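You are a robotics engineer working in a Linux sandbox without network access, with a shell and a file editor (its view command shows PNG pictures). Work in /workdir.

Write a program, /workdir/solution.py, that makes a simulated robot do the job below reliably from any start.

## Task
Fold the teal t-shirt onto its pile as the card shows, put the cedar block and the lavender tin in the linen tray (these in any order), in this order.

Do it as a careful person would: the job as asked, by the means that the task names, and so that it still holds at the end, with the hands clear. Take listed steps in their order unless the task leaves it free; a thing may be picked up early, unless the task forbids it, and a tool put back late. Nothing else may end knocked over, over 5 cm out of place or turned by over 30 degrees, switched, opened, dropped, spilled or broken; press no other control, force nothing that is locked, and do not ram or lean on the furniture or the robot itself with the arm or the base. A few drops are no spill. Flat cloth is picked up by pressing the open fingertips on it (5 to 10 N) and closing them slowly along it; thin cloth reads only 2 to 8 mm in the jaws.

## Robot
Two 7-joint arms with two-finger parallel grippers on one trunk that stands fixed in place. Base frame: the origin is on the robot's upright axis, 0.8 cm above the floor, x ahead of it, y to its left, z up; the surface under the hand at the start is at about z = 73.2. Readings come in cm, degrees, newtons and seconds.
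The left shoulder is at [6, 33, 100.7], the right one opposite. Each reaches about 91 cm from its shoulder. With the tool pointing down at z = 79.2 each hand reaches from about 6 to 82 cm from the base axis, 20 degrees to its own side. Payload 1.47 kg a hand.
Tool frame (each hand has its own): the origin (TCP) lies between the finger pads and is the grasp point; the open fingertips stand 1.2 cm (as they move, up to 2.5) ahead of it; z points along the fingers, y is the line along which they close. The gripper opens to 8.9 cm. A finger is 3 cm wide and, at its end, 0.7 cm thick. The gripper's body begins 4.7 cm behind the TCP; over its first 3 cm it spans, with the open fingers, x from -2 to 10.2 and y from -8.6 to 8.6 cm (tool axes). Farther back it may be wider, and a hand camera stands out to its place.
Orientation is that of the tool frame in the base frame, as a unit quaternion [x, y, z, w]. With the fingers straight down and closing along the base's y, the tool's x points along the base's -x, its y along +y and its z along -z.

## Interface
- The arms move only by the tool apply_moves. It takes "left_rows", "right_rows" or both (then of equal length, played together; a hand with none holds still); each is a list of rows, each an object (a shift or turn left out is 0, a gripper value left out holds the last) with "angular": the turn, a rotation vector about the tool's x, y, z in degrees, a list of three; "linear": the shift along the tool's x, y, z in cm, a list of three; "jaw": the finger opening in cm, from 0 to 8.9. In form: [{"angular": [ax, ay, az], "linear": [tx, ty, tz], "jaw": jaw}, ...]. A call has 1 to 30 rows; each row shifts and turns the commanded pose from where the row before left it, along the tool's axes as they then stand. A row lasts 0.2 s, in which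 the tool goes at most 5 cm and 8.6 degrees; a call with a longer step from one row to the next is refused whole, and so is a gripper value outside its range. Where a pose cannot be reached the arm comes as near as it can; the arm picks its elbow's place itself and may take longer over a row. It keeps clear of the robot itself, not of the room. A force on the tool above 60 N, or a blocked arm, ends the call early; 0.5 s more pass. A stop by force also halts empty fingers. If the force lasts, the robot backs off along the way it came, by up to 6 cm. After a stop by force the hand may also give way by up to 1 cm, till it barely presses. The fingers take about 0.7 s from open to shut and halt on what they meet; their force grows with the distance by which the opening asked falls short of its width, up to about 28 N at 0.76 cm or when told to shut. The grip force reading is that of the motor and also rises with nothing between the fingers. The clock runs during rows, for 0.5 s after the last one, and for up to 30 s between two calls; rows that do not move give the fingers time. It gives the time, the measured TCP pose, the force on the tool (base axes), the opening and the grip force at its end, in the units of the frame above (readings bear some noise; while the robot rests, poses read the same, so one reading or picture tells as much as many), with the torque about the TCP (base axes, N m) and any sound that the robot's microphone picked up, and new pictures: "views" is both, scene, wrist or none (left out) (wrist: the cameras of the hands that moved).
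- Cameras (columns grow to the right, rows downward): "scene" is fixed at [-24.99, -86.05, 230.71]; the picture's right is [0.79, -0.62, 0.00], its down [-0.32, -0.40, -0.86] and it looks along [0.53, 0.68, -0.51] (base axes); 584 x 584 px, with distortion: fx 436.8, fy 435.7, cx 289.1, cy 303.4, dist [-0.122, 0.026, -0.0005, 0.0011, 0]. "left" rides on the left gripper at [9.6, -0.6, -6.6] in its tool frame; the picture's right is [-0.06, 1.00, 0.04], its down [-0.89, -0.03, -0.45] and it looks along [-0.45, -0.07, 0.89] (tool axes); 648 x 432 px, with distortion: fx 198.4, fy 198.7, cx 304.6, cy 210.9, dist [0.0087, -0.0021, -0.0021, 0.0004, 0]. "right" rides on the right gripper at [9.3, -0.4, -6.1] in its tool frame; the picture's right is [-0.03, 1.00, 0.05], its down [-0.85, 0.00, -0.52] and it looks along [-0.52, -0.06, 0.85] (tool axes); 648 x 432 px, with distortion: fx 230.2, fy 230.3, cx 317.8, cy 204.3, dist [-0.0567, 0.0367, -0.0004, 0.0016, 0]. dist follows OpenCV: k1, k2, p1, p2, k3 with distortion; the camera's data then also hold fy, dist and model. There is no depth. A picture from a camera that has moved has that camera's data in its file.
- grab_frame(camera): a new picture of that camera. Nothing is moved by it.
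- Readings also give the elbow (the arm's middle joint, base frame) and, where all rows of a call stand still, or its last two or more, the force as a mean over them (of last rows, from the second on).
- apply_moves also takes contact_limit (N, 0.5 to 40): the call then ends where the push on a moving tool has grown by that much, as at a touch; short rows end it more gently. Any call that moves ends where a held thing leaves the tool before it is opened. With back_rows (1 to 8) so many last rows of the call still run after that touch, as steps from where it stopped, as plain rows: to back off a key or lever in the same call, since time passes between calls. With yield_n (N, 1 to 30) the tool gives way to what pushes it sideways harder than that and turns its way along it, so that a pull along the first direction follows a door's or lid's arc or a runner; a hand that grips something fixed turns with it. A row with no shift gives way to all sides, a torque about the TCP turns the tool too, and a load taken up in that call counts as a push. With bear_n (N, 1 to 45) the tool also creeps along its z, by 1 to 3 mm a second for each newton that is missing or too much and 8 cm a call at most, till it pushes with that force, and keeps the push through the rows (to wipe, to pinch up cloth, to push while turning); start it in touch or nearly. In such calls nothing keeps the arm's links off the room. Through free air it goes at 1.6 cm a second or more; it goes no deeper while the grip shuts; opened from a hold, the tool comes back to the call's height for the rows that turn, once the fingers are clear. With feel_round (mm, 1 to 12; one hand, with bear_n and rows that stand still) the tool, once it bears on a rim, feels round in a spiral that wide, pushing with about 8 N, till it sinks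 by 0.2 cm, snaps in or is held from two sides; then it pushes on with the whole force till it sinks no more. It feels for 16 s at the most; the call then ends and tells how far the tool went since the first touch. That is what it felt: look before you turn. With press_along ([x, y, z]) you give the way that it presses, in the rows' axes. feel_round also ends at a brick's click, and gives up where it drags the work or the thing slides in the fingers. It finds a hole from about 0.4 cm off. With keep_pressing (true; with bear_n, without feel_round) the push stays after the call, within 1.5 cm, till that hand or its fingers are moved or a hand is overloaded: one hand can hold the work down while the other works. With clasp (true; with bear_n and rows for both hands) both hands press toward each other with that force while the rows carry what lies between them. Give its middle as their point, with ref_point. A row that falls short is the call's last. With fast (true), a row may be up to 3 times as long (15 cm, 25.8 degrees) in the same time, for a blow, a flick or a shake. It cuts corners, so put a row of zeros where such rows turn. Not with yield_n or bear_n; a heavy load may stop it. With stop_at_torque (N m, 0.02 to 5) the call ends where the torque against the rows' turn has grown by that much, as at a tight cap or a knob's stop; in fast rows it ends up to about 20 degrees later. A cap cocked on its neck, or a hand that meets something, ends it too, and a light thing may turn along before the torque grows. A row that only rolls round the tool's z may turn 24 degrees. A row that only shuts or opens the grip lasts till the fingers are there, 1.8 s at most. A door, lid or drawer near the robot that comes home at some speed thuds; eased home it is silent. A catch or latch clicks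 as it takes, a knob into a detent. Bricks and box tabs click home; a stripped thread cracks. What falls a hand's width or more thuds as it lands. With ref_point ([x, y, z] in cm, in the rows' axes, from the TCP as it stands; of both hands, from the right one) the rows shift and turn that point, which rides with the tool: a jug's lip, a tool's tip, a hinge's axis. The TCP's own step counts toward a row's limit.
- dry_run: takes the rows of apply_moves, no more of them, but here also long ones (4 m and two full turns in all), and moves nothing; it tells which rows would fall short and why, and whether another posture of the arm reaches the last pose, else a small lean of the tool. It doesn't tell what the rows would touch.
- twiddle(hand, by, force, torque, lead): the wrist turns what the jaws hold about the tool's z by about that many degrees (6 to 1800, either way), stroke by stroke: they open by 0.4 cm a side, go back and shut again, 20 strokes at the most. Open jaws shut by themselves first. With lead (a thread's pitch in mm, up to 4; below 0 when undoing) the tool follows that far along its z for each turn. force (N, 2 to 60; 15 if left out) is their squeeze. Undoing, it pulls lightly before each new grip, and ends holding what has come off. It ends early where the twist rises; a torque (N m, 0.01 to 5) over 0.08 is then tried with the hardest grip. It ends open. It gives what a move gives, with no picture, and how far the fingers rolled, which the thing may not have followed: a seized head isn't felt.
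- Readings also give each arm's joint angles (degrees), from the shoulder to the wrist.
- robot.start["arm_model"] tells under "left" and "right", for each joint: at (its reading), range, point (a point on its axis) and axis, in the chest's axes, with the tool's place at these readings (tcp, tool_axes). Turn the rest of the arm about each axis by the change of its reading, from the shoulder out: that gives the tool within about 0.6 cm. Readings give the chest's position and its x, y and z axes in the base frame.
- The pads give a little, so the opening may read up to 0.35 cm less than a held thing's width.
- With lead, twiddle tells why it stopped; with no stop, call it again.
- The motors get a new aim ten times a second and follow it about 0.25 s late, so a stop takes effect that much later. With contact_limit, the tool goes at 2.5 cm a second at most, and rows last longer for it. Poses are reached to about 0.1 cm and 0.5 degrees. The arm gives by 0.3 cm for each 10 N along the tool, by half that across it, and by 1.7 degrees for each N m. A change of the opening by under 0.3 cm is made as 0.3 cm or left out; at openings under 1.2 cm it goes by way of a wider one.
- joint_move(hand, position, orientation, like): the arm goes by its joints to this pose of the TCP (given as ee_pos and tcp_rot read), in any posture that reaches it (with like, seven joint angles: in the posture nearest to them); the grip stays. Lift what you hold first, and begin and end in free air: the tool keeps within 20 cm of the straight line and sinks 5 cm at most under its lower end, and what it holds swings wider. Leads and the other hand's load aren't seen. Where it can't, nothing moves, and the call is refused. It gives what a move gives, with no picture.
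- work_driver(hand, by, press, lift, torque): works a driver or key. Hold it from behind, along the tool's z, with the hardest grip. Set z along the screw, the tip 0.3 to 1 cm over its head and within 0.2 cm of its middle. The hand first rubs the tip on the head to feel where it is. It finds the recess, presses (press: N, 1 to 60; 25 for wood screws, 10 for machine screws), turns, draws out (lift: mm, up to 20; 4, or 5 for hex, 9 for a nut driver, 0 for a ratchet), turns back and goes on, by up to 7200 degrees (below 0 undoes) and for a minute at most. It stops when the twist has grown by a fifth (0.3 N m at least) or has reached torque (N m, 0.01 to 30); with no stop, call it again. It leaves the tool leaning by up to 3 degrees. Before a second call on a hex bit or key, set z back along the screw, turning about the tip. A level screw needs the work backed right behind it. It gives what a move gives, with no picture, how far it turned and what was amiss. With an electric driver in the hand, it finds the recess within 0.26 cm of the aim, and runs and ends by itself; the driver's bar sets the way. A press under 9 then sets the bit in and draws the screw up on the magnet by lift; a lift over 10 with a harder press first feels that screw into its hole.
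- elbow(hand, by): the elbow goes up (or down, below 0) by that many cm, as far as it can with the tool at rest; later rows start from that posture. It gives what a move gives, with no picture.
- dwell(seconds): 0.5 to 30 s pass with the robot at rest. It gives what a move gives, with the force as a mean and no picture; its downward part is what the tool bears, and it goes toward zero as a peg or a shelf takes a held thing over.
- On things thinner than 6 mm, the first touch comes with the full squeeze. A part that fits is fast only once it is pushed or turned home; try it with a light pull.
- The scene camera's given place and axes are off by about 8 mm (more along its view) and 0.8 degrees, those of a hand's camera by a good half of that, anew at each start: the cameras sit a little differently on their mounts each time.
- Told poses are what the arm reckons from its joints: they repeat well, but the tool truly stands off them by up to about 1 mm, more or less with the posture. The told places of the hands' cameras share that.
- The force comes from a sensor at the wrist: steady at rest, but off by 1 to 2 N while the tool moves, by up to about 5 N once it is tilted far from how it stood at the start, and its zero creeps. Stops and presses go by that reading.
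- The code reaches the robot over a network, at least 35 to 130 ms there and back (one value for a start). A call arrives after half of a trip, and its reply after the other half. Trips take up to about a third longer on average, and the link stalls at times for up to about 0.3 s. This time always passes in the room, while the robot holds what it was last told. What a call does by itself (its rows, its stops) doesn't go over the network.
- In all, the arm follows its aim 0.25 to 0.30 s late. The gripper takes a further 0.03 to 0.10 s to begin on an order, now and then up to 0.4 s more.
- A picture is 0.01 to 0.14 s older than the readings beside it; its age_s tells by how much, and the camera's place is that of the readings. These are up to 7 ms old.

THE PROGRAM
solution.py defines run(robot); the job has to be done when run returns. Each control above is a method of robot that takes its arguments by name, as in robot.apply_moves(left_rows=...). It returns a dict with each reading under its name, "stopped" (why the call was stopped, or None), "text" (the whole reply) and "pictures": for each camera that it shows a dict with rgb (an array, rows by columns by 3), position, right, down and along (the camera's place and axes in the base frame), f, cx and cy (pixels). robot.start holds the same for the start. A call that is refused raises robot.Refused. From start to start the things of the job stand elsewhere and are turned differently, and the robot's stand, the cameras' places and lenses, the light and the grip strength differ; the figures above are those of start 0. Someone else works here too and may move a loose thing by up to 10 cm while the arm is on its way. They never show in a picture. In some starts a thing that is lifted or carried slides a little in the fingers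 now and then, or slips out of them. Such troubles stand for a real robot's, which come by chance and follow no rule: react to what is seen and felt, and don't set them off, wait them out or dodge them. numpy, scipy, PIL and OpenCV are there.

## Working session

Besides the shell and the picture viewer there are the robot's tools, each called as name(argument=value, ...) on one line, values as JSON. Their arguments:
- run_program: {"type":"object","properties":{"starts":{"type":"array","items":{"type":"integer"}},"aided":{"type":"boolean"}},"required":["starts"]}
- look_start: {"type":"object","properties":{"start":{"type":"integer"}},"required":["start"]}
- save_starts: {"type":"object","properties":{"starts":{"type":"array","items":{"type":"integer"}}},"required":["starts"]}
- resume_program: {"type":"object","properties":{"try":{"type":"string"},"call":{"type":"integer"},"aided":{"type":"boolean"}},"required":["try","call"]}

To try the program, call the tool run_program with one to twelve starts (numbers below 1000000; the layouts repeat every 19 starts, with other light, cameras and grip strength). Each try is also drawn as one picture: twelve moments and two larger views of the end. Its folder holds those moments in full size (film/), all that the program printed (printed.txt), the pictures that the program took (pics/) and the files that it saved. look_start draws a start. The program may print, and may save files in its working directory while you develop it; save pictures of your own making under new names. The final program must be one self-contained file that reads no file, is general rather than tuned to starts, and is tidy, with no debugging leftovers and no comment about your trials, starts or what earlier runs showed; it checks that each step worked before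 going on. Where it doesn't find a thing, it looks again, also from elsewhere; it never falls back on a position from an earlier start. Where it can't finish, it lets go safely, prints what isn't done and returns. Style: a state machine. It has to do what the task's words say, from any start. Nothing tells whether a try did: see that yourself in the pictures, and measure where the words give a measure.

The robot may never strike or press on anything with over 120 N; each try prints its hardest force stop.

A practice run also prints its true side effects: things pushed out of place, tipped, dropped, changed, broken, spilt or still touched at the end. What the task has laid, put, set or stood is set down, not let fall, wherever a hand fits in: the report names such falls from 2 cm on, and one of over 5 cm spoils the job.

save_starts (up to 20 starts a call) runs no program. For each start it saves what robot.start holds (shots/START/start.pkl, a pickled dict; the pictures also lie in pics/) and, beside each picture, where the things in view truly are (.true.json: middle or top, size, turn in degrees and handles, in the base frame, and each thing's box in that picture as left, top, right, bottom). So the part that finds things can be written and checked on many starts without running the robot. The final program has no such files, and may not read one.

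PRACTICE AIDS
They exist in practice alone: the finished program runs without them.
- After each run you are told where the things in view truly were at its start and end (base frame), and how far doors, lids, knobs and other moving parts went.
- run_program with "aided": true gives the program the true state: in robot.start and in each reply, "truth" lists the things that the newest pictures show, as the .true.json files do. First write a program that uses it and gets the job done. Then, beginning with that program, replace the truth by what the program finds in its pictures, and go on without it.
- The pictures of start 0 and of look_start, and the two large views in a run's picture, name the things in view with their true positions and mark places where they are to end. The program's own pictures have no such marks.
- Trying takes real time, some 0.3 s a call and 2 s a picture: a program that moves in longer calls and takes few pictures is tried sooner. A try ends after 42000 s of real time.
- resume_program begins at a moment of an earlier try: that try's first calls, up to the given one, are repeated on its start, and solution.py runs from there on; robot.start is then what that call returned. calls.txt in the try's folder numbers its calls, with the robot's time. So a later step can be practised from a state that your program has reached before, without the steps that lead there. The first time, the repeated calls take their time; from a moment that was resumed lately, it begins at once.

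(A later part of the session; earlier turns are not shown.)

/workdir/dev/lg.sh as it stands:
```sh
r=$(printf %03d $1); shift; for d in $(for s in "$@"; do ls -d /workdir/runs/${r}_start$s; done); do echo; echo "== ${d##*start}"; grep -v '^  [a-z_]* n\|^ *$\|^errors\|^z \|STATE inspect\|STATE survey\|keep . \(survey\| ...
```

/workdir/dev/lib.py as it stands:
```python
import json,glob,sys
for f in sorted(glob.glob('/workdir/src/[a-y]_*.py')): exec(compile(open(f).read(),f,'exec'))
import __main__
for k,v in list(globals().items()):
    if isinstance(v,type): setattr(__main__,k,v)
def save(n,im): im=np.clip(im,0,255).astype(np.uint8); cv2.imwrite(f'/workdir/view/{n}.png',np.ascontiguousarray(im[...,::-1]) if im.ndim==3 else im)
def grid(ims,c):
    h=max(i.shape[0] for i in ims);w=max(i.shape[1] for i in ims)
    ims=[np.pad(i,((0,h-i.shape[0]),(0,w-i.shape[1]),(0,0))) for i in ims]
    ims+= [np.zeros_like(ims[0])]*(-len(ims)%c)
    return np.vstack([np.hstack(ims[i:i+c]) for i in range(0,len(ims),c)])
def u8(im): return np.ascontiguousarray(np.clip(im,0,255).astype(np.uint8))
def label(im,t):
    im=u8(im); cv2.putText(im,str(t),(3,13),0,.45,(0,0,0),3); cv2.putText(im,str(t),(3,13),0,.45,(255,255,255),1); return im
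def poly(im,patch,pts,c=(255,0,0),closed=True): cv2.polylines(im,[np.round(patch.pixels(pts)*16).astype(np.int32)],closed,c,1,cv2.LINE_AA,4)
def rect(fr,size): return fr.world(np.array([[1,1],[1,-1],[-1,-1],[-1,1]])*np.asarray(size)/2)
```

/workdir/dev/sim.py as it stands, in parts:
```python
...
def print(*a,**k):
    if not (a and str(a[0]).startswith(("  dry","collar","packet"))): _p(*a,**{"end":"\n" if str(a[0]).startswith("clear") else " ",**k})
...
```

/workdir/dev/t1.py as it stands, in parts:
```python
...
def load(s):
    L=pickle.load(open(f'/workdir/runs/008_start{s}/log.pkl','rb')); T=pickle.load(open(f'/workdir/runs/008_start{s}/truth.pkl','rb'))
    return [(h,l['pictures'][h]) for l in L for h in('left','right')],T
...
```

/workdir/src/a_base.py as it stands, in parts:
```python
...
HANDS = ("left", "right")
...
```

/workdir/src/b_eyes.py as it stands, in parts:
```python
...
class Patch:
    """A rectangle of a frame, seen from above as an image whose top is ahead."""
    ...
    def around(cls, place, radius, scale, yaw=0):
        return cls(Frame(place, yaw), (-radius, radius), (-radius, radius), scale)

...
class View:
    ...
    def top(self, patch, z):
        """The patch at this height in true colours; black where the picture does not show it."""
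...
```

```bash
cd /workdir; cp src/d_job.py dev/d_job16.py; cp src/z_dev.py dev/z16.py; sh dev/lg.sh 16 125 0 1; ls runs/016_start125 runs/016_start125/pics | head -80; cat dev/kv.py
```

```text
== 125
#3  TRUE top 0.9 1.0 flat misfit 0.09 max 0.5 at [ 2.1 -0.6] -4 neck 0.155 face down False crease [116.7 83.7] max 0.5 >spread spread right -792 35 20 #4  TRUE top 2.3 0.81 flat misfit 2.3 max 20.0 at [10.5 18.8] -87 folded misfit 0.06 [ 60.4 9.7 269.6 268.4 8.2] crease [7.7 8.6] max 0.4 >fold_far_side near crease [-7.9 -8.6] [2.5 3.1] HITCH a pinch took no cloth >recover #5  TRUE top 2.3 0.79 flat misfit 2.35 max 20.0 at [10.9 19.1] -86 folded misfit 0.08 [ 60.9 9.9 269.9 268.2 8. ] crease [7.4 8.4] max 0.6 >fold_far_side near crease [-7.7 -8.2] [3.3 4.1] #6  TRUE top 2.8 0.48 >turn_strip #7  TRUE top 2.4 0.51 >fold_hem strip [35.7 16.9] [1.5 8.4] -12.8 #8  TRUE top 4.5 0.3 >stack packet [19. 18.6] width 17.2 edge at [13.4 -4.3] stack 25 -5 HITCH a pinch took no cloth >recover #9  TRUE top 4.2 0.3 >untangle span 38.6 #12  TRUE top 3.0 0.62 flat misfit 3.43 max 14.9 at [39.6 -8.3] 144 folded misfit 0.24 [ 95.9 0.7 -155.1 149.4 2.1] crease [-13.2 15.3] max 2.1 >spread spread right -889 35 20 
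== 0
#3  TRUE top 9.6 0.23 >untangle span 40.1 #6  TRUE top 2.5 0.72 flat misfit 2.7 max 11.8 at [35.3 13.1] -131 folded misfit 0.4 [ 90. -5.6 139. 220.6 5.7] neck 0.003 face down True crease [-7.8 17.3] max 2.8 >untangle HITCH stopped in row 4 (right hand): the held thing left the tool; the commanded pose is now the measured one >recover #7  TRUE top 2.4 0.72 flat misfit 2.71 max 12.0 at [35.7 13.3] -131 folded misfit 0.39 [ 90.1 -5.5 138.8 220.9 5.6] neck 0.002 face down True crease [-7.8 17.2] max 2.7 >untangle span 42.1 #10  TRUE top 2.0 0.72 flat misfit 2.83 max 14.2 at [39.3 12.3] -142 folded misfit 0.24 [ 90. -4.6 138.1 219.3 5.6] neck -0.003 face down True crease [-8.1 17.4] max 2.1 >spread spread left 107 35 20 #11  TRUE top 2.1 0.67 flat misfit 3.0 max 11.5 at [10.8 17.3] -68 folded misfit 0.57 [ 55.5 -10.4 85.3 94.3 5.6] crease [4.3 6.8] max 2.6 >untangle span 42.2 
== 1
#3  TRUE top 11.3 0.24 >untangle span 38.3 #6  TRUE top 2.9 0.65 flat misfit 3.15 max 13.0 at [ 22.6 -16.5] 83 folded misfit 0.33 [ 61.9 -5.5 357.2 3.2 4.8] crease [ 22.5 -10.4] max 2.7 >spread spread left 69 35 20 #7  TRUE top 2.9 0.68 flat misfit 3.12 max 16.2 at [16.1 14.9] -90 folded misfit 0.25 [ 56.2 -26.7 84. 90.9 4.8] crease [4.5 5.1] max 1.3 >spread spread left 23 35 20 #8  TRUE top 2.6 0.68 flat misfit 3.06 max 20.0 at [14.7 17.3] -87 folded misfit 0.28 [ 58.3 -25. 89.8 91.7 5.2] crease [4.7 5.7] max 1.3 >spread spread left 17 35 20 #9  TRUE top 2.5 0.7 flat misfit 2.84 max 20.0 at [ 15.5 -17.7] 90 folded misfit 0.2 [ 56.8 -25.7 85.4 92.1 5.4] crease [4.7 6. ] max 1.3 >spread spread left 21 35 20 #10  TRUE top 2.8 0.73 flat misfit 3.22 max 20.0 at [18. 15.8] -113 folded misfit 0.32 [ 59.1 -25.3 86.7 94.2 6.6] crease [5.3 7.7] max 1.5 >spread spread left 19 35 20 #11  TRUE top 2.3 0.71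 flat misfit 2.95 max 15.8 at [14.6 17.4] -86 folded misfit 0.18 [ 57.8 -24.8 88.3 90.6 5.2] crease [5. 5.4] max 1.2 >spread spread left 18 35 20 runs/016_start125:
calls.txt
film
film.png
k001_survey.pkl
k002_pile.pkl
k003_cloth.pkl
k004_cloth.pkl
k005_cloth.pkl
k006_cloth.pkl
k007_cloth.pkl
k008_cloth.pkl
k009_cloth.pkl
k010_trail.pkl
k011_trail.pkl
k012_cloth.pkl
pics
printed.txt
solution.py

runs/016_start125/pics:
000_left.json
000_left.png
000_right.json
000_right.png
000_scene.json
000_scene.png
004_left.json
004_left.png
004_right.json
004_right.png
005_left.json
005_left.png
005_right.json
005_right.png
007_left.json
007_left.png
007_right.json
007_right.png
008_left.json
008_left.png
008_right.json
008_right.png
018_right.json
018_right.png
023_left.json
023_left.png
024_right.json
024_right.png
030_scene.json
030_scene.png
031_left.json
031_left.png
031_right.json
031_right.png
031_scene.json
031_scene.png
037_left.json
037_left.png
038_right.json
038_right.png
051_left.json
051_left.png
052_right.json
052_right.png
062_left.json
062_left.png
063_right.json
063_right.png
072_left.json
072_left.png
073_right.json
073_right.png
079_left.json
079_left.png
079_right.json
079_right.png
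086_left.json
086_left.png
087_right.json
"""kv.py cols scale run_start/idx[,idx]|slice|name ... : top views of kept looks"""
from lib import *
def kept(a):
    d,sel=a.split('/'); r,s=d.split('_'); fs=[]
    for d in sorted(glob.glob(f'/workdir/runs/{int(r):03d}_start{s}'),key=lambda d:(len(d),d)):
        f=sorted(glob.glob(d+'/k*.pkl'))
        if sel[0].isalpha():
            n,*sl=sel.split('@'); f=[x for x in f if any(k in os.path.basename(x) for k in n.split('+'))]
            if sl: f=eval('f['+sl[0]+']')
        else: f=eval('f['+sel+']') if ':' in sel else [x for x in f if int(os.path.basename(x)[1:4]) in eval('['+sel+']')]
        fs+=f
    return [(x.split('start')[1].replace('/k0','/')[:-4],pickle.load(open(x,'rb'))) for x in fs]
def mosaic(views,pa,z):
    tops=np.array([v.top(pa,z) for v in views]); cost=np.array([np.linalg.norm(pa.places-v.position[:2],axis=-1)+100*~(is_teal(t)|is_wood(t))+300*(t.sum(2)==0) for v,t in zip(views,tops)])
    return u8(np.take_along_axis(tops,cost.argmin(0)[None,...,None],0)[0])
if __name__=='__main__':
    c=int(sys.argv[1]); sc=float(sys.argv[2]); ims=[]; R=float(os.environ.get('R',0))
    for a in sys.argv[3:]:
        for n,k in kept(a):
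            if len(k)!=4: continue
            views,work,z,_=k; pa=Patch(work,(-4,47),(-32,32),sc)
            if R: pa=Patch.around(Cloth(views,Patch(work,(-5,48),(-55,60),3),z).middle,R,sc)
            ims.append(label(mosaic(views,pa,z+.3),n))
    save('a',grid(ims,c))
```

```bash
cd /workdir/dev; python3 kv.py 4 6 '16_125/3,4,6,7,8' '16_1/6,7,10'
```

```text
(no output)
```

View /workdir/view/a.png

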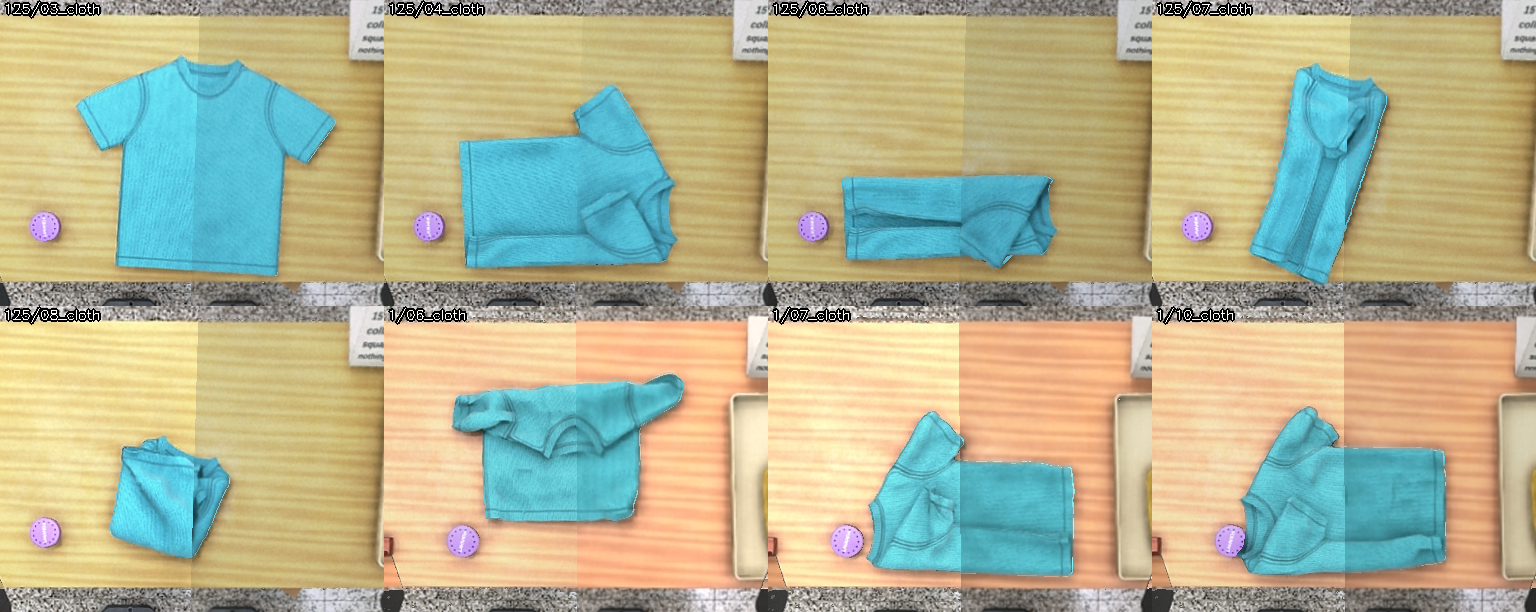

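```bash
cd /workdir/dev; cat e6.py; python3 e6.py 2>&1 | tail -30; grep -n "level(" *.py ../runs/0*_start*/solution.py | awk -F: '{print $1}' | sed 's/_start.*//' | sort | uniq -c; ls ../runs | sed 's/_start.*//' | sort | uniq -c | tr '\n' ' '
```

```text
from kv import *
for s in (125,30,87,1,2,49):
    txt=open(f'/workdir/runs/016_start{s}/printed.txt').read()
    for m in re.finditer(r'STATE spread(?:(?!STATE).)*?\nspread (\w+) (-?\d+)((?:(?!HITCH).)*?)keep (\d+) cloth',txt,re.S):
        if 'HITCH' in m.group(0): continue
        k=int(m.group(4)); out=[]
        (n,(views,work,z,tr)),=kept(f'16_{s}/{k}'); pa=Patch(work,(-5,48),(-52,60),5); c=Cloth(views,pa,z+.3); lie,mf=fit_lie(c,True)
        if mf>.6: continue
        (n0,(v0,_,_,tr0)),=kept(f'16_{s}/{k-1}'); c0=Cloth(v0,pa,z+.3)
        L=[l for l in m.group(3).split('\n') if l.startswith(('  pinch','  carry'))]
        tips=lambda l:[np.array(x.split(),float) for x in re.findall(r'\| [lr] \[([^]]*)\]',l)]
        gaps=lambda l:re.findall(r'F\d+ ([0-9.]+)',l)
        print(s,k,m.group(1),m.group(2),'centre a',work.local(lie.frame.world([(0,0),(33,0)]))[:,0],'crease',-lie.beyond(np.array([(0,0),(33.,0)])),'depth',c0.depth(np.array(tips(L[1]))[:,:2]),gaps(L[1]),gaps(L[3]),'laid',work.local(np.array(tips(L[-2]))).ravel(),np.array(tips(L[-2]))[:,2]-z)
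125 4 right -792 centre a [10.2 12. ] crease [7.7 8.6] depth [1.4 1.3] ['0.23', '0.21'] ['0.21', '0.16'] laid [-1.1 16.5 -8.9 -8.2] [0.7 0.8]
30 8 right 110 centre a [7.5 9.5] crease [5.7 5.7] depth [1.4 1.4] ['0.21', '0.21'] ['0.21', '0.21'] laid [-1.2 16.3 -8.8 -8.3] [1.  0.7]
87 8 left 3 centre a [ 5.4 11.6] crease [1.4 7.1] depth [1.4 1.8] ['0.2', '0.51'] ['0.2', '0.44'] laid [ -8.7   8.4  -1.1 -16.2] [0.7 0.8]
87 9 left 31 centre a [8.  5.3] crease [5.5 3.9] depth [1.2 0.9] ['0.2', '0.27'] ['0.2', '0.27'] laid [ -8.9   8.3  -1.1 -16.3] [0.8 0.8]
87 10 left 15 centre a [8.7 9.7] crease [5.3 7.3] depth [1.3 1.1] ['0.24', '0.24'] ['0.24', '0.24'] laid [ -9.    8.2  -1.2 -16.5] [0.8 0.8]
87 11 left 20 centre a [8.8 9.7] crease [5.6 7.1] depth [0.8 0.8] ['0.2', '0.24'] ['0.2', '0.24'] laid [ -8.9   8.3  -1.1 -16.3] [0.8 0.7]
1 7 left 69 centre a [6.8 8.5] crease [4.5 5.1] depth [1.4 1.5] ['0.16', '0.24'] ['0.16', '0.24'] laid [ -8.9   8.1  -1.2 -16. ] [0.9 0.8]
1 8 left 23 centre a [8.7 7.1] crease [4.7 5.7] depth [1.2 1.2] ['0.2', '0.24'] ['0.24', '0.2'] laid [ -8.9   8.3  -1.3 -16. ] [0.8 0.9]
1 9 left 17 centre a [7.3 8.3] crease [4.7 6. ] depth [1.3 1.1] ['0.24', '0.28'] ['0.24', '0.28'] laid [ -8.8   8.2  -1.  -16.5] [0.8 0.6]
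1 10 left 21 centre a [9.6 9.7] crease [5.3 7.7] depth [1.2 1.2] ['0.2', '0.2'] ['0.2', '0.2'] laid [ -8.9   8.2  -1.2 -16.2] [0.8 0.8]
1 11 left 19 centre a [8.2 7.5] crease [5.  5.4] depth [1. 1.] ['0.24', '0.28'] ['0.24', '0.28'] laid [ -8.8   8.1  -1.1 -16.4] [0.8 0.8]
2 13 left 108 centre a [7.1 8.9] crease [4.5 6.7] depth [1.7 2. ] ['0.2', '0.25'] ['0.2', '0.25'] laid [ -8.9   7.8  -1.1 -16.2] [0.7 0.8]
    112 ../runs/014
     60 ../runs/015
     12 ../runs/016
      4 d_job15.py
     13 z14.py
      1 002       1 003       1 005       4 006       5 007      12 008      13 009       8 010       3 011      12 012       7 013       8 014      12 015      12 016 
```

```bash
cd /workdir; cut -c1-110 runs/016_start125/calls.txt | sed -n 18,95p | awk '{printf "%s | ", $0}' | sed 's/  */ /g' | cut -c1-3500; cat dev/lib.py; cat dev/s1.py
```

```text
18 42.6 s grab_frame | 19 42.8 s dry_run | 20 42.9 s dry_run | 21 46.1 s apply_moves | 22 48.1 s apply_moves | 23 53.9 s apply_moves | 24 58.8 s apply_moves | 25 61.4 s apply_moves | 26 63.4 s apply_moves | 27 64.6 s apply_moves | 28 67.4 s apply_moves | 29 67.5 s grab_frame | 30 67.6 s grab_frame | 31 67.7 s dry_run | 32 71.1 s apply_moves | 33 73.1 s apply_moves | 34 74.2 s apply_moves | 35 76.2 s apply_moves | 36 79.6 s joint_move | 37 81.6 s apply_moves | 38 82.8 s apply_moves | 39 85.6 s apply_moves | 40 85.7 s grab_frame | 41 85.8 s grab_frame | 42 85.9 s dry_run | 43 89.3 s apply_moves | 44 91.3 s apply_moves | 45 93.8 s apply_moves | 46 95.8 s apply_moves | 47 97.0 s apply_moves | 48 99.8 s apply_moves | 49 99.9 s grab_frame | 50 100.0 s grab_frame | 51 100.1 s dry_run | 52 103.3 s apply_moves | 53 109.3 s apply_moves | 54 110.5 s apply_moves | 55 112.5 s apply_moves | 56 114.9 s apply_moves | 57 115.0 s grab_frame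 | 58 115.0 s grab_frame | 59 115.2 s dry_run | 60 119.8 s apply_moves | 61 122.0 s apply_moves | 62 126.3 s apply_moves | 63 128.4 s apply_moves | 64 129.7 s apply_moves | 65 133.7 s joint_move | 66 136.7 s apply_moves | 67 136.8 s grab_frame | 68 136.9 s grab_frame | 69 137.0 s dry_run | 70 139.2 s apply_moves | 71 139.3 s dry_run | 72 141.8 s apply_moves | 73 143.8 s apply_moves | 74 145.3 s apply_moves | 75 146.1 s apply_moves | 76 147.6 s joint_move | 77 148.6 s apply_moves | 78 149.8 s apply_moves | 79 152.1 s joint_move | 80 153.0 s apply_moves | 81 155.5 s apply_moves | 82 155.6 s grab_frame | 83 155.7 s grab_frame | 84 155.8 s dry_run | 85 158.4 s apply_moves | 86 160.2 s apply_moves | 87 162.2 s apply_moves | 88 166.6 s apply_moves | 89 172.0 s apply_moves | 90 175.0 s apply_moves | 91 175.1 s grab_frame | 92 178.5 s apply_moves | 93 180.6 s apply_moves | 94 183.4 s apply_moves | 95 184.8 s apply_moves | 
import json,glob,sys
for f in sorted(glob.glob('/workdir/src/[a-y]_*.py')): exec(compile(open(f).read(),f,'exec'))
import __main__
for k,v in list(globals().items()):
    if isinstance(v,type): setattr(__main__,k,v)
def save(n,im): im=np.clip(im,0,255).astype(np.uint8); cv2.imwrite(f'/workdir/view/{n}.png',np.ascontiguousarray(im[...,::-1]) if im.ndim==3 else im)
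def grid(ims,c):
    h=max(i.shape[0] for i in ims);w=max(i.shape[1] for i in ims)
    ims=[np.pad(i,((0,h-i.shape[0]),(0,w-i.shape[1]),(0,0))) for i in ims]
    ims+= [np.zeros_like(ims[0])]*(-len(ims)%c)
    return np.vstack([np.hstack(ims[i:i+c]) for i in range(0,len(ims),c)])
def u8(im): return np.ascontiguousarray(np.clip(im,0,255).astype(np.uint8))
def label(im,t):
    im=u8(im); cv2.putText(im,str(t),(3,13),0,.45,(0,0,0),3); cv2.putText(im,str(t),(3,13),0,.45,(255,255,255),1); return im
def poly(im,patch,pts,c=(255,0,0),closed=True): cv2.polylines(im,[np.round(patch.pixels(pts)*16).astype(np.int32)],closed,c,1,cv2.LINE_AA,4)
def rect(fr,size): return fr.world(np.array([[1,1],[1,-1],[-1,-1],[-1,1]])*np.asarray(size)/2)
from sim import *
import lib
def lie_at(j,a,l,yaw,fold=(0,99)): return Lie((*j.work.world([a,l]),j.work.yaw+yaw,*fold))
for name in sys.argv[1:]:
  for c in CASES:
    j=make(Job,*c); sg=-1 if name[-1]=='-' else 1; st=name.strip('+-'); j.face_down=None; lib.FORCE=None
    j.lie=lie_at(j,10.5,-17.5*sg,90*sg,(90*sg,7.5)); fr=j.lie.frame
    if st in('flatL','flatR'): j.lie=lie_at(j,2.5,0,0); lib.FORCE=(1 if st[-1]=='L' else -1,'left' if sg>0 else 'right'); st='spread'
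    if st=='cuffs': j.lie=lie_at(j,8,0,0,(0,8)); st='spread'
    if st=='diag': j.lie=lie_at(j,39.5,-9.6*sg,144*sg,(-143*sg,3.2)); st='spread'
    j.shape=lambda p:j.lie.depth(p)>0
    if st in('fold_hem','stack'): fr=Frame(j.work.world([2.5,np.clip(j.work.local([55,0])[1],-8,8)]),c[2])
    if st in('fold_hem','turn_strip'): j.shape=box(fr,(0,35),7.5); j.strip=fr
    if st=='stack': j.shape=box(fr,(5.5,23.3),7.5); j.packet=fr; lib.EDGE={'+':90,'-':-90}.get(name[-1],180)
    print(name,c,end=' ')
    try: j.cloth=j.look_at_cloth(); getattr(j,st)(); j.look_at_cloth()
    except Hitch as e: print('HITCH',e,end=' ')
    print(f'clear {j.robot.clear:.0f} body {j.robot.body:.0f} wind {j.robot.wind.astype(int)} t {j.robot.t:.0f}')
```

```bash
cd /workdir/dev; ls ../runs/016_start1/pics | grep scene.png; ls ../runs/016_start87/pics | grep scene.png | tr '\n' ' '; cat > /tmp/v.py <<'E'
import sys; sys.path.insert(0,'/workdir/dev')
from lib import *
ims=[]
for s in (125,1,87):
    fs=[f for f in sorted(glob.glob(f'/workdir/runs/016_start{s}/pics/*_scene.png'))[1:] if os.path.exists(f.replace('scene','left'))]
    for f in (fs[:1] if s==125 else fs[-2:] if s==1 else fs[-1:]):
        for h in HANDS:
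            im=cv2.imread(f.replace('scene',h))[...,::-1]
            ims.append(label(cv2.resize(im[110:330,170:470],None,fx=1.3,fy=1.3,interpolation=cv2.INTER_CUBIC),f'{s} {os.path.basename(f)[:3]} {h}'))
save('a',grid(ims,4))
E
python3 /tmp/v.py
```

```text
000_scene.png
063_scene.png
064_scene.png
077_scene.png
078_scene.png
090_scene.png
091_scene.png
104_scene.png
105_scene.png
118_scene.png
119_scene.png
132_scene.png
133_scene.png
000_scene.png 030_scene.png 031_scene.png 078_scene.png 079_scene.png 091_scene.png 092_scene.png 104_scene.png 105_scene.png 118_scene.png 119_scene.png 
```

View /workdir/view/a.png

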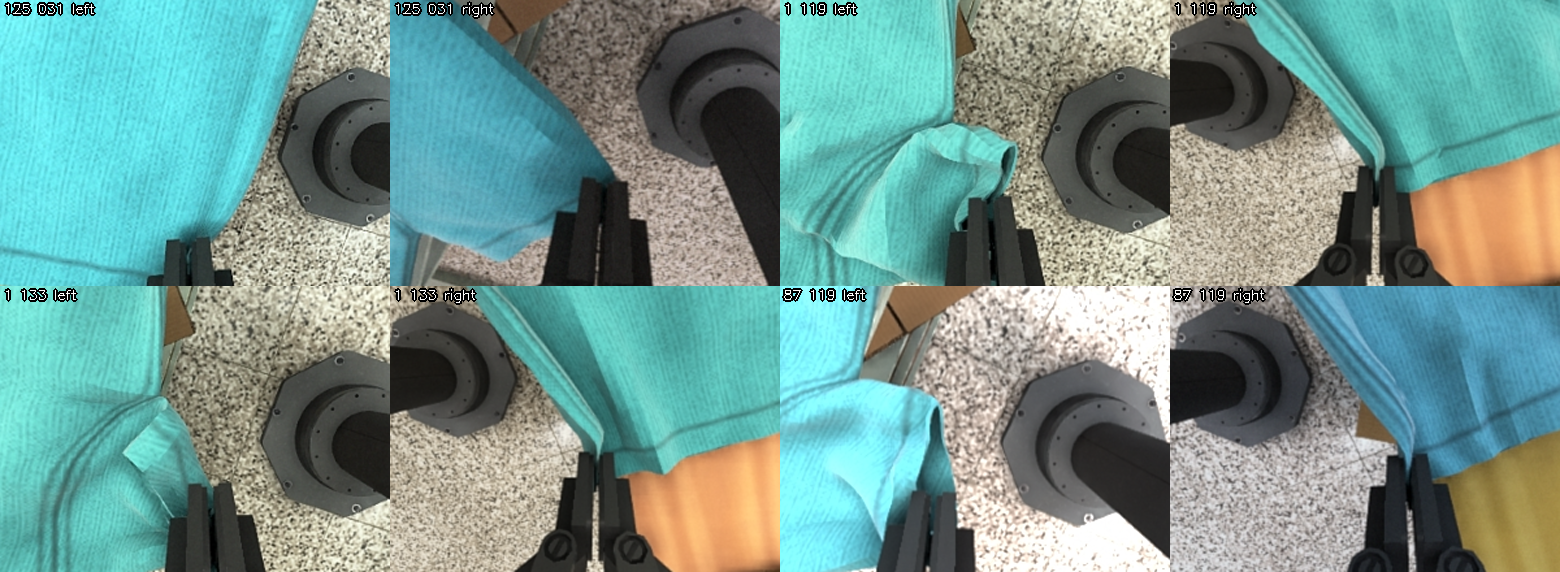

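```bash
cd /workdir/dev; awk '/def stack/,/def recover/' d_job15.py; grep -n "VAR" z15.py | head -3; sed -n 1,8p z15.py | cut -c1-400; grep -n "level(" z14.py | cut -c1-220; sh lg.sh 15 '*' | grep -o '== [0-9]*\|>stack.*' | cut -c1-400; cat sim.py | head -90
```

```text
    def stack(self):
        """Takes the folded shirt by its fold, turns it face up and draws it onto the pile."""
        packet, cloth, pile, hand = self.packet, self.cloth, self.pile.frame, "right"
        packet = Frame(cloth.edge(cloth.middle, -packet.ahead), packet.yaw)
        hang = packet.local(cloth.rim)[:, 0].max() - 1.0
        front = self.pile.size[0] / 2
        print('packet', np.ptp(packet.local(cloth.rim), axis=0))  #D
        self.arms.move(Leg({OTHER[hand]: self.parked(OTHER[hand])}))

        def choices():
            first = 1 if outward(hand, pile.world([-25, 0])) > pile.yaw else -1
            for lowest in (LAY_PITCH, LAY_PITCH + 10, LAY_PITCH + 20):
                for side in (first, -first):
                    def over(ahead, height, pitch):
                        return Leg({hand: Goal(at(pile.world([ahead, 0]), self.pile.top + height),
                                               level(pile.yaw, max(pitch, lowest), side))}, step=2.5)

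                    grip = Grip(packet.world([CREASE_BITE, 0]), level(packet.yaw, 90, -side), -packet.ahead)
                    halfway = at((grip.place + pile.origin) / 2, self.pile.top + hang + 5)
                    end = front - hang + 0.5
                    legs = [Leg({hand: Goal(at(packet.world([3, 0]), self.z + 7), None, 0.0)}, step=2.5),
                            Leg({hand: Goal(at(packet.world([8, 0]), self.z + hang + 3))}, step=2.5),
                            Leg({hand: Goal(halfway, aim(pile.yaw, 0))}), over(front - 1, hang + 4, 80),
                            over(front, hang - 2, 70), over(front - 6, hang - 6, 60), over(end + 3, 4, 0), over(end, 1.5, 0)]
                    if self.arms.can_move(*self.approach({hand: grip}), *legs, over(end - 5, 2.5, 0), over(end - 4, 10, 70)):
                        yield grip, legs, [over(end - 5, 2.5, 0), over(end - 4, 10, 70)]

        grip, legs, away = next(choices(), (None, None, None))
        if not grip:
            raise Hitch("the arm finds no way onto the pile")
        if not self.pinch({hand: grip}, CREASE_BITE + 2.0, 2.0):
            raise Hitch("a pinch took no cloth")
        self.arms.move(*legs[:2], views='wrist'); legs = legs[2:]  #D
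        legs[2].goals['left'] = camera_at(self.spot(14, -4, 28), -80, 65)  #D
        self.carry([hand], *legs,
                   views="wrist",  #D
                   )
        self.arms.move(Leg({hand: Goal(self.arms.tip(hand) + 0.6 * UP, None, 3.0)}, rows=3, ramp=True), *away)
        self.view('left')  #D
        views = self.look({"left": self.parked("left"), hand: camera_at(at(pile.world([-2, 0]), self.z + 32), pile.yaw)}, [hand])
        keep('final', (views, self.work, self.pile.top + 1, self.arms.reply.get('truth')))  #D
        return None

    def recover(self):
1:VAR = {11: {}, 30: dict(LEAN=25, HEM_BITE=1.8, CREASE_BITE=2.0), 49: dict(FINE_BITE=1.3, HEM_BITE=2.8, CREASE_BITE=3.0, LAY_PITCH=35),
18:    globals().update(VAR)
VAR = {11: {}, 30: dict(LEAN=25, HEM_BITE=1.8, CREASE_BITE=2.0), 49: dict(FINE_BITE=1.3, HEM_BITE=2.8, CREASE_BITE=3.0, LAY_PITCH=35),
       68: dict(FINE_BITE=1.3, LEAN=40, CREASE_BITE=1.5, LAY_PITCH=55)}.get(START, {})
class Dev(Job):
    def truth(self):
        for t in self.robot.dry_run(left_rows=[{}]).get('truth', []):
            if 'teal' in t['name']: print('  TRUE top', round(t['top_z'] - self.z, 1), t['lies_open'], 'own', self.work.local(np.array(t['own_corners'])).round(1).tolist(), 'neck', self.work.local(t['neck']), round(t['neck'][2] - self.z, 1))
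    def look_at_cloth(self):
        cloth = Job.look_at_cloth(self); self.truth()
48:        goal = Goal(tip, level(self.work.yaw, VAR['pitch'], side))
49:        self.arms.move(Leg({hand: Goal(tip, level(self.work.yaw, 60, inward))}), Leg({hand: Goal(tip - 5 * UP, level(self.work.yaw, VAR['pitch'], inward))}),
50:                       *[Leg({hand: Goal(None, level(self.work.yaw, VAR['pitch'], inward * k))}) for k in (2, 3) if side != inward])
66:            axes = level(self.work.yaw, VAR['pitch'], -side)
94:        ax = lambda p: level(self.work.yaw, p, side)
117:            self.arms.move(*self.edge_approach(hand, left, level(yaw, VAR['pitch'], -1)), views='wrist')
119:            self.arms.move(Leg({hand: Goal(self.spot(1, left, 7), level(yaw, 45, -1))}, step=2.5), Leg({hand: Goal(self.spot(7, left, 18), level(yaw - 10, 60, -1))}, step=2.5), views='both')
120:            self.arms.move(Leg({hand: Goal(self.spot(10, left - 5, 25), level(yaw - 70, 80, -1))}))
123:            self.arms.move(Leg({hand: Goal(at(place, self.z + 12), level(yaw, 90, -1))}))
124:            if not self.pinch({hand: Grip(place, level(yaw, 90, -1), -self.work.ahead)}, 5.0, 2.0): print('MISS crease')
128:        P = lambda a, h, p: Leg({hand: Goal(at(pile.world([a, 0]), self.pile.top + h), level(pile.yaw, p, 1))}, step=2.5)
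129:        self.arms.move(Leg({hand: Goal(at(pile.world([front - 2, 0]), self.pile.top + H + 4), level(pile.yaw, 75, 1)),
135:                       Leg({hand: Goal(tip + at(-5 * pile.ahead, 1.0))}, step=2), Leg({hand: Goal(tip + at(-5 * pile.ahead, 10), level(pile.yaw, 70, 1))}))
== 0
== 1
== 10
== 11
== 2
== 3
== 30
>stack packet [19.8 14.7] #7  TRUE top 10.0 0.27 own [[18.4, -44.6], [18.4, -38.9], [22.3, -40.2], [16.0, -49.9]] neck [ 22.2 -42.3] 5.9 
== 49
>stack packet [19.3 14.5] #7  TRUE top 8.5 0.32 own [[19.3, -45.1], [16.4, -37.1], [16.9, -47.7], [19.7, -49.2]] neck [ 22.2 -41.7] 5.1 
== 5
== 68
== 7
== 87
>stack packet [19.7 15.4] #7  TRUE top 8.4 0.33 own [[17.0, -48.2], [15.9, -37.2], [20.1, -46.9], [18.8, -42.2]] neck [ 22.4 -45.3] 4.3 
"""kinematic robot with min-norm IK, limits and a capsule model; synthetic cloth"""
from lib import *
exec(open('/workdir/dev/kin.py').read())
_s=pickle.load(open('/workdir/shots/0/start.pkl','rb'))
A={h:Arm(_s['arm_model'][h],_s['chest position'],_s['chest axes']) for h in HANDS}
Arms.show=lambda *a:None; Job.truth=lambda s:None
def keep(*a): pass
_p=print
def print(*a,**k):
    if not (a and str(a[0]).startswith(("  dry","collar","packet"))): _p(*a,**{"end":"\n" if str(a[0]).startswith("clear") else " ",**k})
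import lib; lib.print=print; lib.keep=keep
class R:
    class Refused(Exception): pass
    def __init__(s):
        s.Q={h:np.radians([15,-29,-2,140,-11,41,20.]) for h in HANDS}; s.P={h:[*A[h].fk(s.Q[h])[:2],8.9] for h in HANDS}; s.t=0; s.start=s.rep(); s.clear=99; s.wind=0; s.body=99
    def rep(s,stop=None,text=''):
        r=dict(time_s=s.t,stopped=stop,text='time_s\n'+text,pictures={})
        for h,(p,M,j) in s.P.items(): r.update({h+'_ee_pos':p.tolist(),h+'_tcp_rot':Rotation.from_matrix(M).as_quat().tolist(),h+'_finger_gap':max(j,.3),h+'_force':[0,0,0],h+'_joint angles':np.degrees(s.Q[h]),h+'_grasp_force':5})
        return r
    def play(s,rows,real):
        for i in range(len(next(iter(rows.values())))):
            n=int(max(max(length(r[i].get('linear',[0]))/5.01,length(r[i].get('angular',[0]))/12) for r in rows.values()))+1; P0=dict(s.P)
            for f in np.arange(1,n+1)/n:
                for h,rr in rows.items():
                    r=rr[i]; p,M,j=P0[h]; p=p+M@(f*np.array(r.get('linear',[0,0,0]))); M=M@Rotation.from_rotvec(f*np.array(r.get('angular',[0,0,0])),degrees=True).as_matrix()
                    q,e,a=A[h].ik(p,M,s.Q[h],it=15); s.Q[h]=q; s.P[h]=[p,M,r.get('jaw',j)]
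                    if e>.4 or a>3: s.P[h][:2]=A[h].fk(q)[:2]; return f'{h} row {i+1} short {e:.1f} {a:.0f} q{np.degrees(q).astype(int)}'
                c=clearance(A,s.Q)
                if real: s.clear=min(s.clear,c[0]); s.wind=np.max([s.wind+np.zeros(4),*[np.degrees(np.abs(q[[0,2,4,6]])) for q in s.Q.values()]],0); s.body=min(s.body,*[trunk(A[h],s.Q[h]) for h in rows])
                if c[0]<float(os.environ.get('CL',1.5)): return f'row {i+1} the arm would meet the other arm {c[1:]}'
    def apply_moves(s,left_rows=None,right_rows=None,contact_limit=None,**k):
        rows={h:r for h,r in zip(HANDS,(left_rows,right_rows)) if r}; s.t+=.2*len(left_rows or right_rows)+.7
        for rr in rows.values():
            for r in rr: assert len(rr)<=30 and length(r['linear'])<=5 and length(r['angular'])<=8.6,r
        m=s.play(rows,True)
        if m: print('   !',m,end=' ')
        return s.rep(None,'out of reach '+m if m else '')
    def dry_run(s,left_rows=None,right_rows=None):
        P,Q=dict(s.P),dict(s.Q); m=s.play({h:r for h,r in zip(HANDS,(left_rows,right_rows)) if r},False); s.P,s.Q=P,Q
        assert len(left_rows or right_rows)<=30
        if m and os.environ.get('V'): _p('\n   dry:',m.replace('np.int64',''),end='')
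        return dict(text='fall short' if m else '')
    def joint_move(s,hand,position,orientation,like=None):
        M=Rotation.from_quat(orientation).as_matrix(); q,e,a=A[hand].ik(np.array(position),M,np.radians(like))
        if e>.3: raise s.Refused('no')
        s.Q[hand]=q; s.P[hand]=[np.array(position),M,s.P[hand][2]]; s.t+=2.5; return s.rep()
    def dwell(s,seconds): return s.rep()
class Paint:
    def __init__(s,f): s.f=f
    def top(s,patch,z): return np.where(s.f(patch.places)[...,None],np.float32([60,170,180]),np.float32([200,160,90]))
def box(fr,a,l): return lambda p:(fr.local(p)[...,0]>a[0])&(fr.local(p)[...,0]<a[1])&(np.abs(fr.local(p)[...,1])<l)
def make(cls,x,y,yaw):
    j=cls(R()); j.z=74.; j.work=Frame((x,y),yaw); j.table=Patch(j.work,(-5,48),(-52,60),3)
    j.tray=Tray(Frame(j.work.world([17,-36]),yaw),np.array([29,23.])); j.pile=Pile(Frame(j.work.world([13,-44] if os.environ.get("E") else [12,-38]),yaw),np.array([17.1,15.8]),78.4)
    j.view=lambda h:Paint(j.shape); return j
CASES=[(49.1,-8.5,-3.5)] if os.environ.get("E") else [(45,-10,-6),(50,-10,6),(45,0,7),(50,0,-7),(45,12,-5),(50,12,5)]
```

```bash
cd /workdir/dev; sed -n '1,6p;40,56p;110,122p' z14.py | cut -c1-260; sh lg.sh 14 '*' | sed 's/own \[[^n]*//g' | cut -c1-500
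```

```text
def rolled(axes, about, degrees):
    return Rotation.from_rotvec(at(about, 0) * degrees, degrees=True).as_matrix() @ axes

VAR = dict(over=3.0, pitch=25, lean=0, bite=2.7, endp=120, mode='edge', layp=45, w=6.0, pre=None)
VAR.update({11: {}, 30: dict(lean=35, mode='pinch'), 49: dict(over=2.5, bite=2.0, endp=105, layp=35), 68: dict(over=3.5, pitch=15, lean=50, bite=2.0, mode='pinch', layp=35),
            87: dict(pitch=35, endp=130, w=6.4, bite=1.6), 106: dict(pre='hem', mode='pinch'), 125: dict(pre='hemedge'), 144: dict(pre='flip')}.get(START, {}))
        tip = self.spot(-0.5, left, 0.3)
        low = tip - 0.8 * UP
        return [Leg({hand: Goal(low - 5 * at(self.work.ahead, 0) + 8 * UP, axes, 7.0)}), Leg({hand: Goal(low - 3.5 * at(self.work.ahead, 0))}), Leg({hand: Goal(low)}, rows=2),
                Leg({hand: Goal(tip, None, 0.0)}, rows=5, ramp=True)]

    def ready(self, hand, left, side):
        tip = self.spot(0, left, 17)
        inward = -SIDE[hand]
        goal = Goal(tip, level(self.work.yaw, VAR['pitch'], side))
        self.arms.move(Leg({hand: Goal(tip, level(self.work.yaw, 60, inward))}), Leg({hand: Goal(tip - 5 * UP, level(self.work.yaw, VAR['pitch'], inward))}),
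                       *[Leg({hand: Goal(None, level(self.work.yaw, VAR['pitch'], inward * k))}) for k in (2, 3) if side != inward])

    def fold_sides(self):
        shirt = self.lie.frame
        for side, rest in ((-1, 1.0), (1, 1.3)):
            out, line = side * shirt.left, shirt.world(np.array([(0, VAR['w']), (33.4, 7.8)]) * [1, side])
            cuff = self.cloth.corner(shirt.world(CUFF[0] * [1, side]), out)
    def stack(self):
        cloth, pile, hand = self.cloth, self.pile.frame, "right"; pts = self.work.local(cloth.points)
        crease, top, left = pts[:, 0].min(), pts[:, 0].max(), pts[:, 1].mean(); yaw = self.work.yaw
        print('packet', np.ptp(pts, axis=0), 'crease', round(crease, 1))
        self.arms.move(Leg({"left": self.parked("left")}))
        if VAR['mode'] == 'edge' and crease < -1.5:
            self.ready(hand, left, -1)
            self.arms.move(*self.edge_approach(hand, left, level(yaw, VAR['pitch'], -1)), views='wrist')
            held = -crease - 0.5
            self.arms.move(Leg({hand: Goal(self.spot(1, left, 7), level(yaw, 45, -1))}, step=2.5), Leg({hand: Goal(self.spot(7, left, 18), level(yaw - 10, 60, -1))}, step=2.5), views='both')
            self.arms.move(Leg({hand: Goal(self.spot(10, left - 5, 25), level(yaw - 70, 80, -1))}))
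        else:
            place = self.work.world([crease + 2.7, left]); held = 1.8

== 106
#3  TRUE top 0.9 neck [36.6 2.3] misfit 0.11 [2.3 4.2] -3.3 #4  TRUE top 2.9 neck [33.6 0.9] misfit 0.53 [0.1 1.8] -1.2 >draw #5  TRUE top 2.9 neck [31.1 2.7] misfit 0.67 [-2. 2.8] 0.1 >fold_sides side -1 near left lean 0 6 #6  TRUE top 3.3 neck [31.2 3.6] side 1 near left lean 0 6 #7  TRUE top 3.9 neck [30.7 3.1] >fold_hem #8 collar at 21.0 wanted 20.5  ! left hand : row 8 (row 8: the arm is stretched; short by 1.6 cm and 2.0 degrees) CRASH Traceback (most recent call last):  File "solution.py"
== 11
#3  TRUE top 0.8 neck [36.6 2.3] misfit 0.07 [2.4 4.1] -3.1 >draw #4  TRUE top 0.7 neck [31.1 4.9] misfit 0.51 [-2.8 5.1] -0.7 >fold_sides side -1 near left lean 0 6 #5  TRUE top 2.1 neck [31.1 4.5] side 1 near left lean 0 6 #6  TRUE top 2.6 neck [31. 5.2] >fold_hem #7 collar at 32.0 wanted 14.5  ! left hand : row 12 (row 12: the arm is stretched; short by 0.3 cm and 0.0 degrees) CRASH Traceback (most recent call last):  File "solution.py", line 1251, in run  print('STATE', step.__name__); step(
== 125
#3  TRUE top 0.9 neck [36.3 2.2] misfit 0.09 [2.1 4.3] -3.5 #4  TRUE top 0.9 neck [31.2 5. ] misfit 0.3 [-2.5 5.5] -0.9 #5  TRUE top 3.2 neck [29.4 1.7] misfit 0.89 [-4. 0.7] 2.6 >draw #6  TRUE top 3.5 neck [29.5 1.8] misfit 0.99 [-4. 0.8] 2.6 >fold_sides side -1 near left lean 0 6 #7  TRUE top 3.6 neck [29.5 1.8] side 1 near left lean 0 6 #8  TRUE top 3.7 neck [29.2 2. ] >fold_hem #9 collar at 14.4 wanted 14.5  ! left hand : row 9 (row 9: the arm is stretched; short by 1.6 cm and 3.0 degrees) C
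== 144
#3  TRUE top 1.0 neck [36.3 2.3] misfit 0.1 [2.1 4.4] -3.6  ! right hand : row 17 (row 17: the arm would meet the other arm; short by 0.5 cm and 1.0 degrees) CRASH Traceback (most recent call last):  File "solution.py", line 1248, in run  if VAR['pre'] == 'flip': j.flip()  ~~~~~~^^  File "solution.py", line 1238, in flip  self.arms.move(G(-19, 27, 85), G(-5, 14, 60), G(8, 3, 20), G(11, 0.8, 0))  ~~~~~~~~~~~~~~^^^^^^^^^^^^^^^^^^^^^^^^^^^^^^^^^^^^^^^^^^^^^^^^^^^^^^^^^^^  File "solution.py", line 2
== 30
#3  TRUE top 0.8 neck [36.5 2.1] misfit 0.08 [2.3 4.3] -3.4 >draw #4  TRUE top 0.7 neck [31. 4.8] misfit 0.5 [-2.9 5.4] -1.0 >fold_sides side -1 near left lean 35 6  ! right hand : row 1 (row 1: the arm is stretched; short by 0.5 cm and 0.0 degrees) CRASH Traceback (most recent call last):  File "solution.py", line 1251, in run  print('STATE', step.__name__); step()  ~~~~^^  File "solution.py", line 1152, in fold_sides  self.arms.move(*legs, Leg({far: self.parked(far), near: Goal(tip + 17 * UP)}
== 49
#3  TRUE top 0.8 neck [36.3 2.3] misfit 0.11 [2.1 4.3] -3.5 >draw #4  TRUE top 0.7 neck [31.6 4.9] misfit 0.32 [-2. 5.3] -1.2 >fold_sides side -1 near left lean 0 6 #5  TRUE top 2.6 neck [30.9 3.8] side 1 near left lean 0 6 #6  TRUE top 3.3 neck [30. 4.4] >fold_hem #7 collar at 13.4 wanted 14.5  ! left hand : row 15 (row 15: the arm is stretched; short by 0.7 cm and 0.0 degrees) CRASH Traceback (most recent call last):  File "solution.py", line 1251, in run  print('STATE', step.__name__); step()
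== 68
#3  TRUE top 0.8 neck [36.3 2.2] misfit 0.09 [2. 4.2] -3.5 >draw #4  TRUE top 0.8 neck [30.7 5.1] misfit 0.51 [-3.1 5.1] -0.3 >fold_sides side -1 near left lean 25.0 6  ! right hand : row 2 (row 2: the arm is stretched; short by 0.5 cm and 0.0 degrees) CRASH Traceback (most recent call last):  File "solution.py", line 1251, in run  print('STATE', step.__name__); step()  ~~~~^^  File "solution.py", line 1152, in fold_sides  self.arms.move(*legs, Leg({far: self.parked(far), near: Goal(tip + 17 * U
== 87
#3  TRUE top 0.8 neck [36.3 2.3] misfit 0.08 [2.1 4.3] -3.4 >draw #4  TRUE top 0.8 neck [31. 5.] misfit 0.34 [-2.6 5.4] -0.9 >fold_sides side -1 near left lean 0 6 #5  TRUE top 3.7 neck [29.9 4.1] side 1 near left lean 0 6 #6  TRUE top 3.7 neck [30. 4.7] >fold_hem #7 collar at 14.2 wanted 14.5  ! left hand : row 10 (row 10: the arm is stretched; short by 1.2 cm and 2.0 degrees) CRASH Traceback (most recent call last):  File "solution.py", line 1251, in run  print('STATE', step.__name__); step() 
```

```bash
cd /workdir/dev; cat > e7.py <<'E'
from kv import *
seen={}
for f in sorted(glob.glob('/workdir/runs/01[2-9]_start*/k*_pile.pkl')): seen[int(f.split('start')[1].split('/')[0])]=f
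def truth_of(f):
    k=pickle.load(open(glob.glob(os.path.dirname(f)+'/k*_survey.pkl')[0],'rb')); return {t['name']:t for t in k[-1]}
if __name__=='__main__':
    ims=[]
    for s,f in sorted(seen.items()):
        above,z,edge=pickle.load(open(f,'rb')); T=truth_of(f)
        if s==0: print({n:t for n,t in T.items() if 'teal' not in n})
        t=[v for n,v in T.items() if 'tray' in n][0]
        pa=Patch.around(np.array(t['centre'][:2])+4*edge.ahead,19,6.5,edge.yaw); ims.append(label(above.top(pa,z+2.2),s))
    save('a',grid(ims[:18],6)); print(sorted(seen))
E
python3 e7.py
```

```text
{'cedar block': {'name': 'cedar block', 'centre': [55.1, 48.0, 74.2], 'size': [5.9, 3.2, 2.0], 'yaw': -113.0, 'tilt': 0, 'foot_top_z': [73.1, 75.2]}, 'linen tray': {'name': 'linen tray', 'centre': [68.2, -31.5, 74.3], 'size': [23.3, 30.9, 2.4], 'yaw': -89.0, 'tilt': 0, 'foot_top_z': [73.1, 75.5]}, 'lavender tin': {'name': 'lavender tin', 'centre': [60.8, 32.9, 74.3], 'size': [5.2, 5.1, 2.3], 'yaw': -24.0, 'tilt': 0, 'foot_top_z': [73.1, 75.4]}, 'folded baby t-shirt': {'name': 'folded baby t-shirt', 'centre': [64.0, -31.5, 74.6], 'size': [16.3, 17.8, 2.0], 'yaw': -91.0, 'tilt': 0, 'foot_top_z': [73.6, 75.6]}, 'folding card': {'name': 'folding card', 'centre': [92.1, -31.7, 84.8], 'size': [32.0, 10.2, 23.3], 'yaw': -88.0, 'tilt': 0, 'foot_top_z': [73.1, 96.5]}}Traceback (most recent call last):
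  File "/workdir/dev/e7.py", line 12, in <module>
    pa=Patch.around(np.array(t['centre'][:2])+4*edge.ahead,19,6.5,edge.yaw); ims.append(label(above.top(pa,z+2.2),s))
                             ~^^^^^^^^^^
KeyError: 'centre'
```

View /workdir/view/a.png

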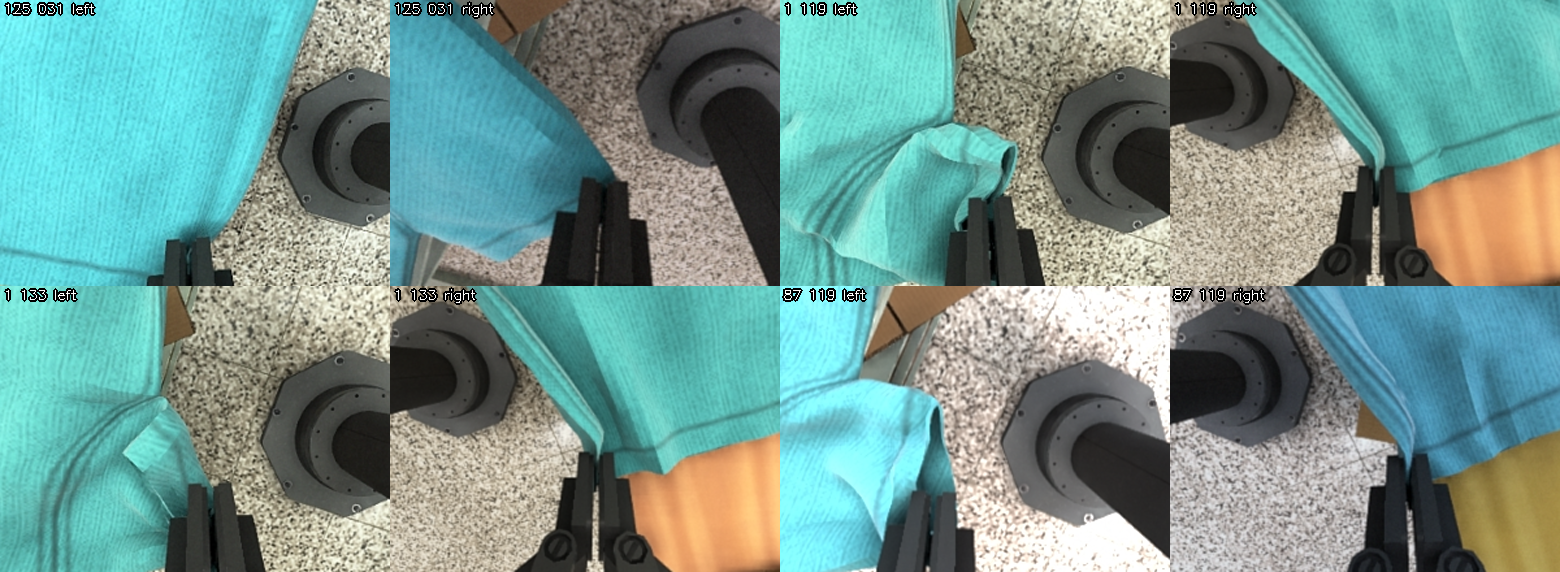

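```bash
cd /workdir/dev; sed -i "s/return {t\['name'\]:t for t in k\[-1\]}/return {t['name']:t for t in k[-1] if 'centre' in t}/; s/        if s==0: print.*/        pass/" e7.py; python3 - <<'E'
import sys; sys.path.insert(0,'/workdir/dev')
from e7 import *
for s,f in sorted(seen.items()):
    k=pickle.load(open(glob.glob(os.path.dirname(f)+'/k*_survey.pkl')[0],'rb'))
    x=[t for t in k[-1] if 'centre' not in t]
    if x: print(s,x[0]); break
E
sed -i "s/t=\[v for n,v in T.items() if 'tray' in n\]\[0\]/pile=find_pile(above,Patch.around(above.position[:2],16,8),z+4.4,edge.yaw)/; s/np.array(t\['centre'\]\[:2\])+4\*edge.ahead/pile.frame.origin+8*edge.ahead/" e7.py; python3 e7.py
```

```text
0 {'name': 'linen tray', 'top': [68.2, -31.5, 73.6], 'size': [22.8, 30.3], 'yaw': -89.0}
[0, 1, 2, 3, 4, 5, 6, 7, 10, 11, 13, 19, 20, 30, 49, 68, 87, 106, 125, 144]
```

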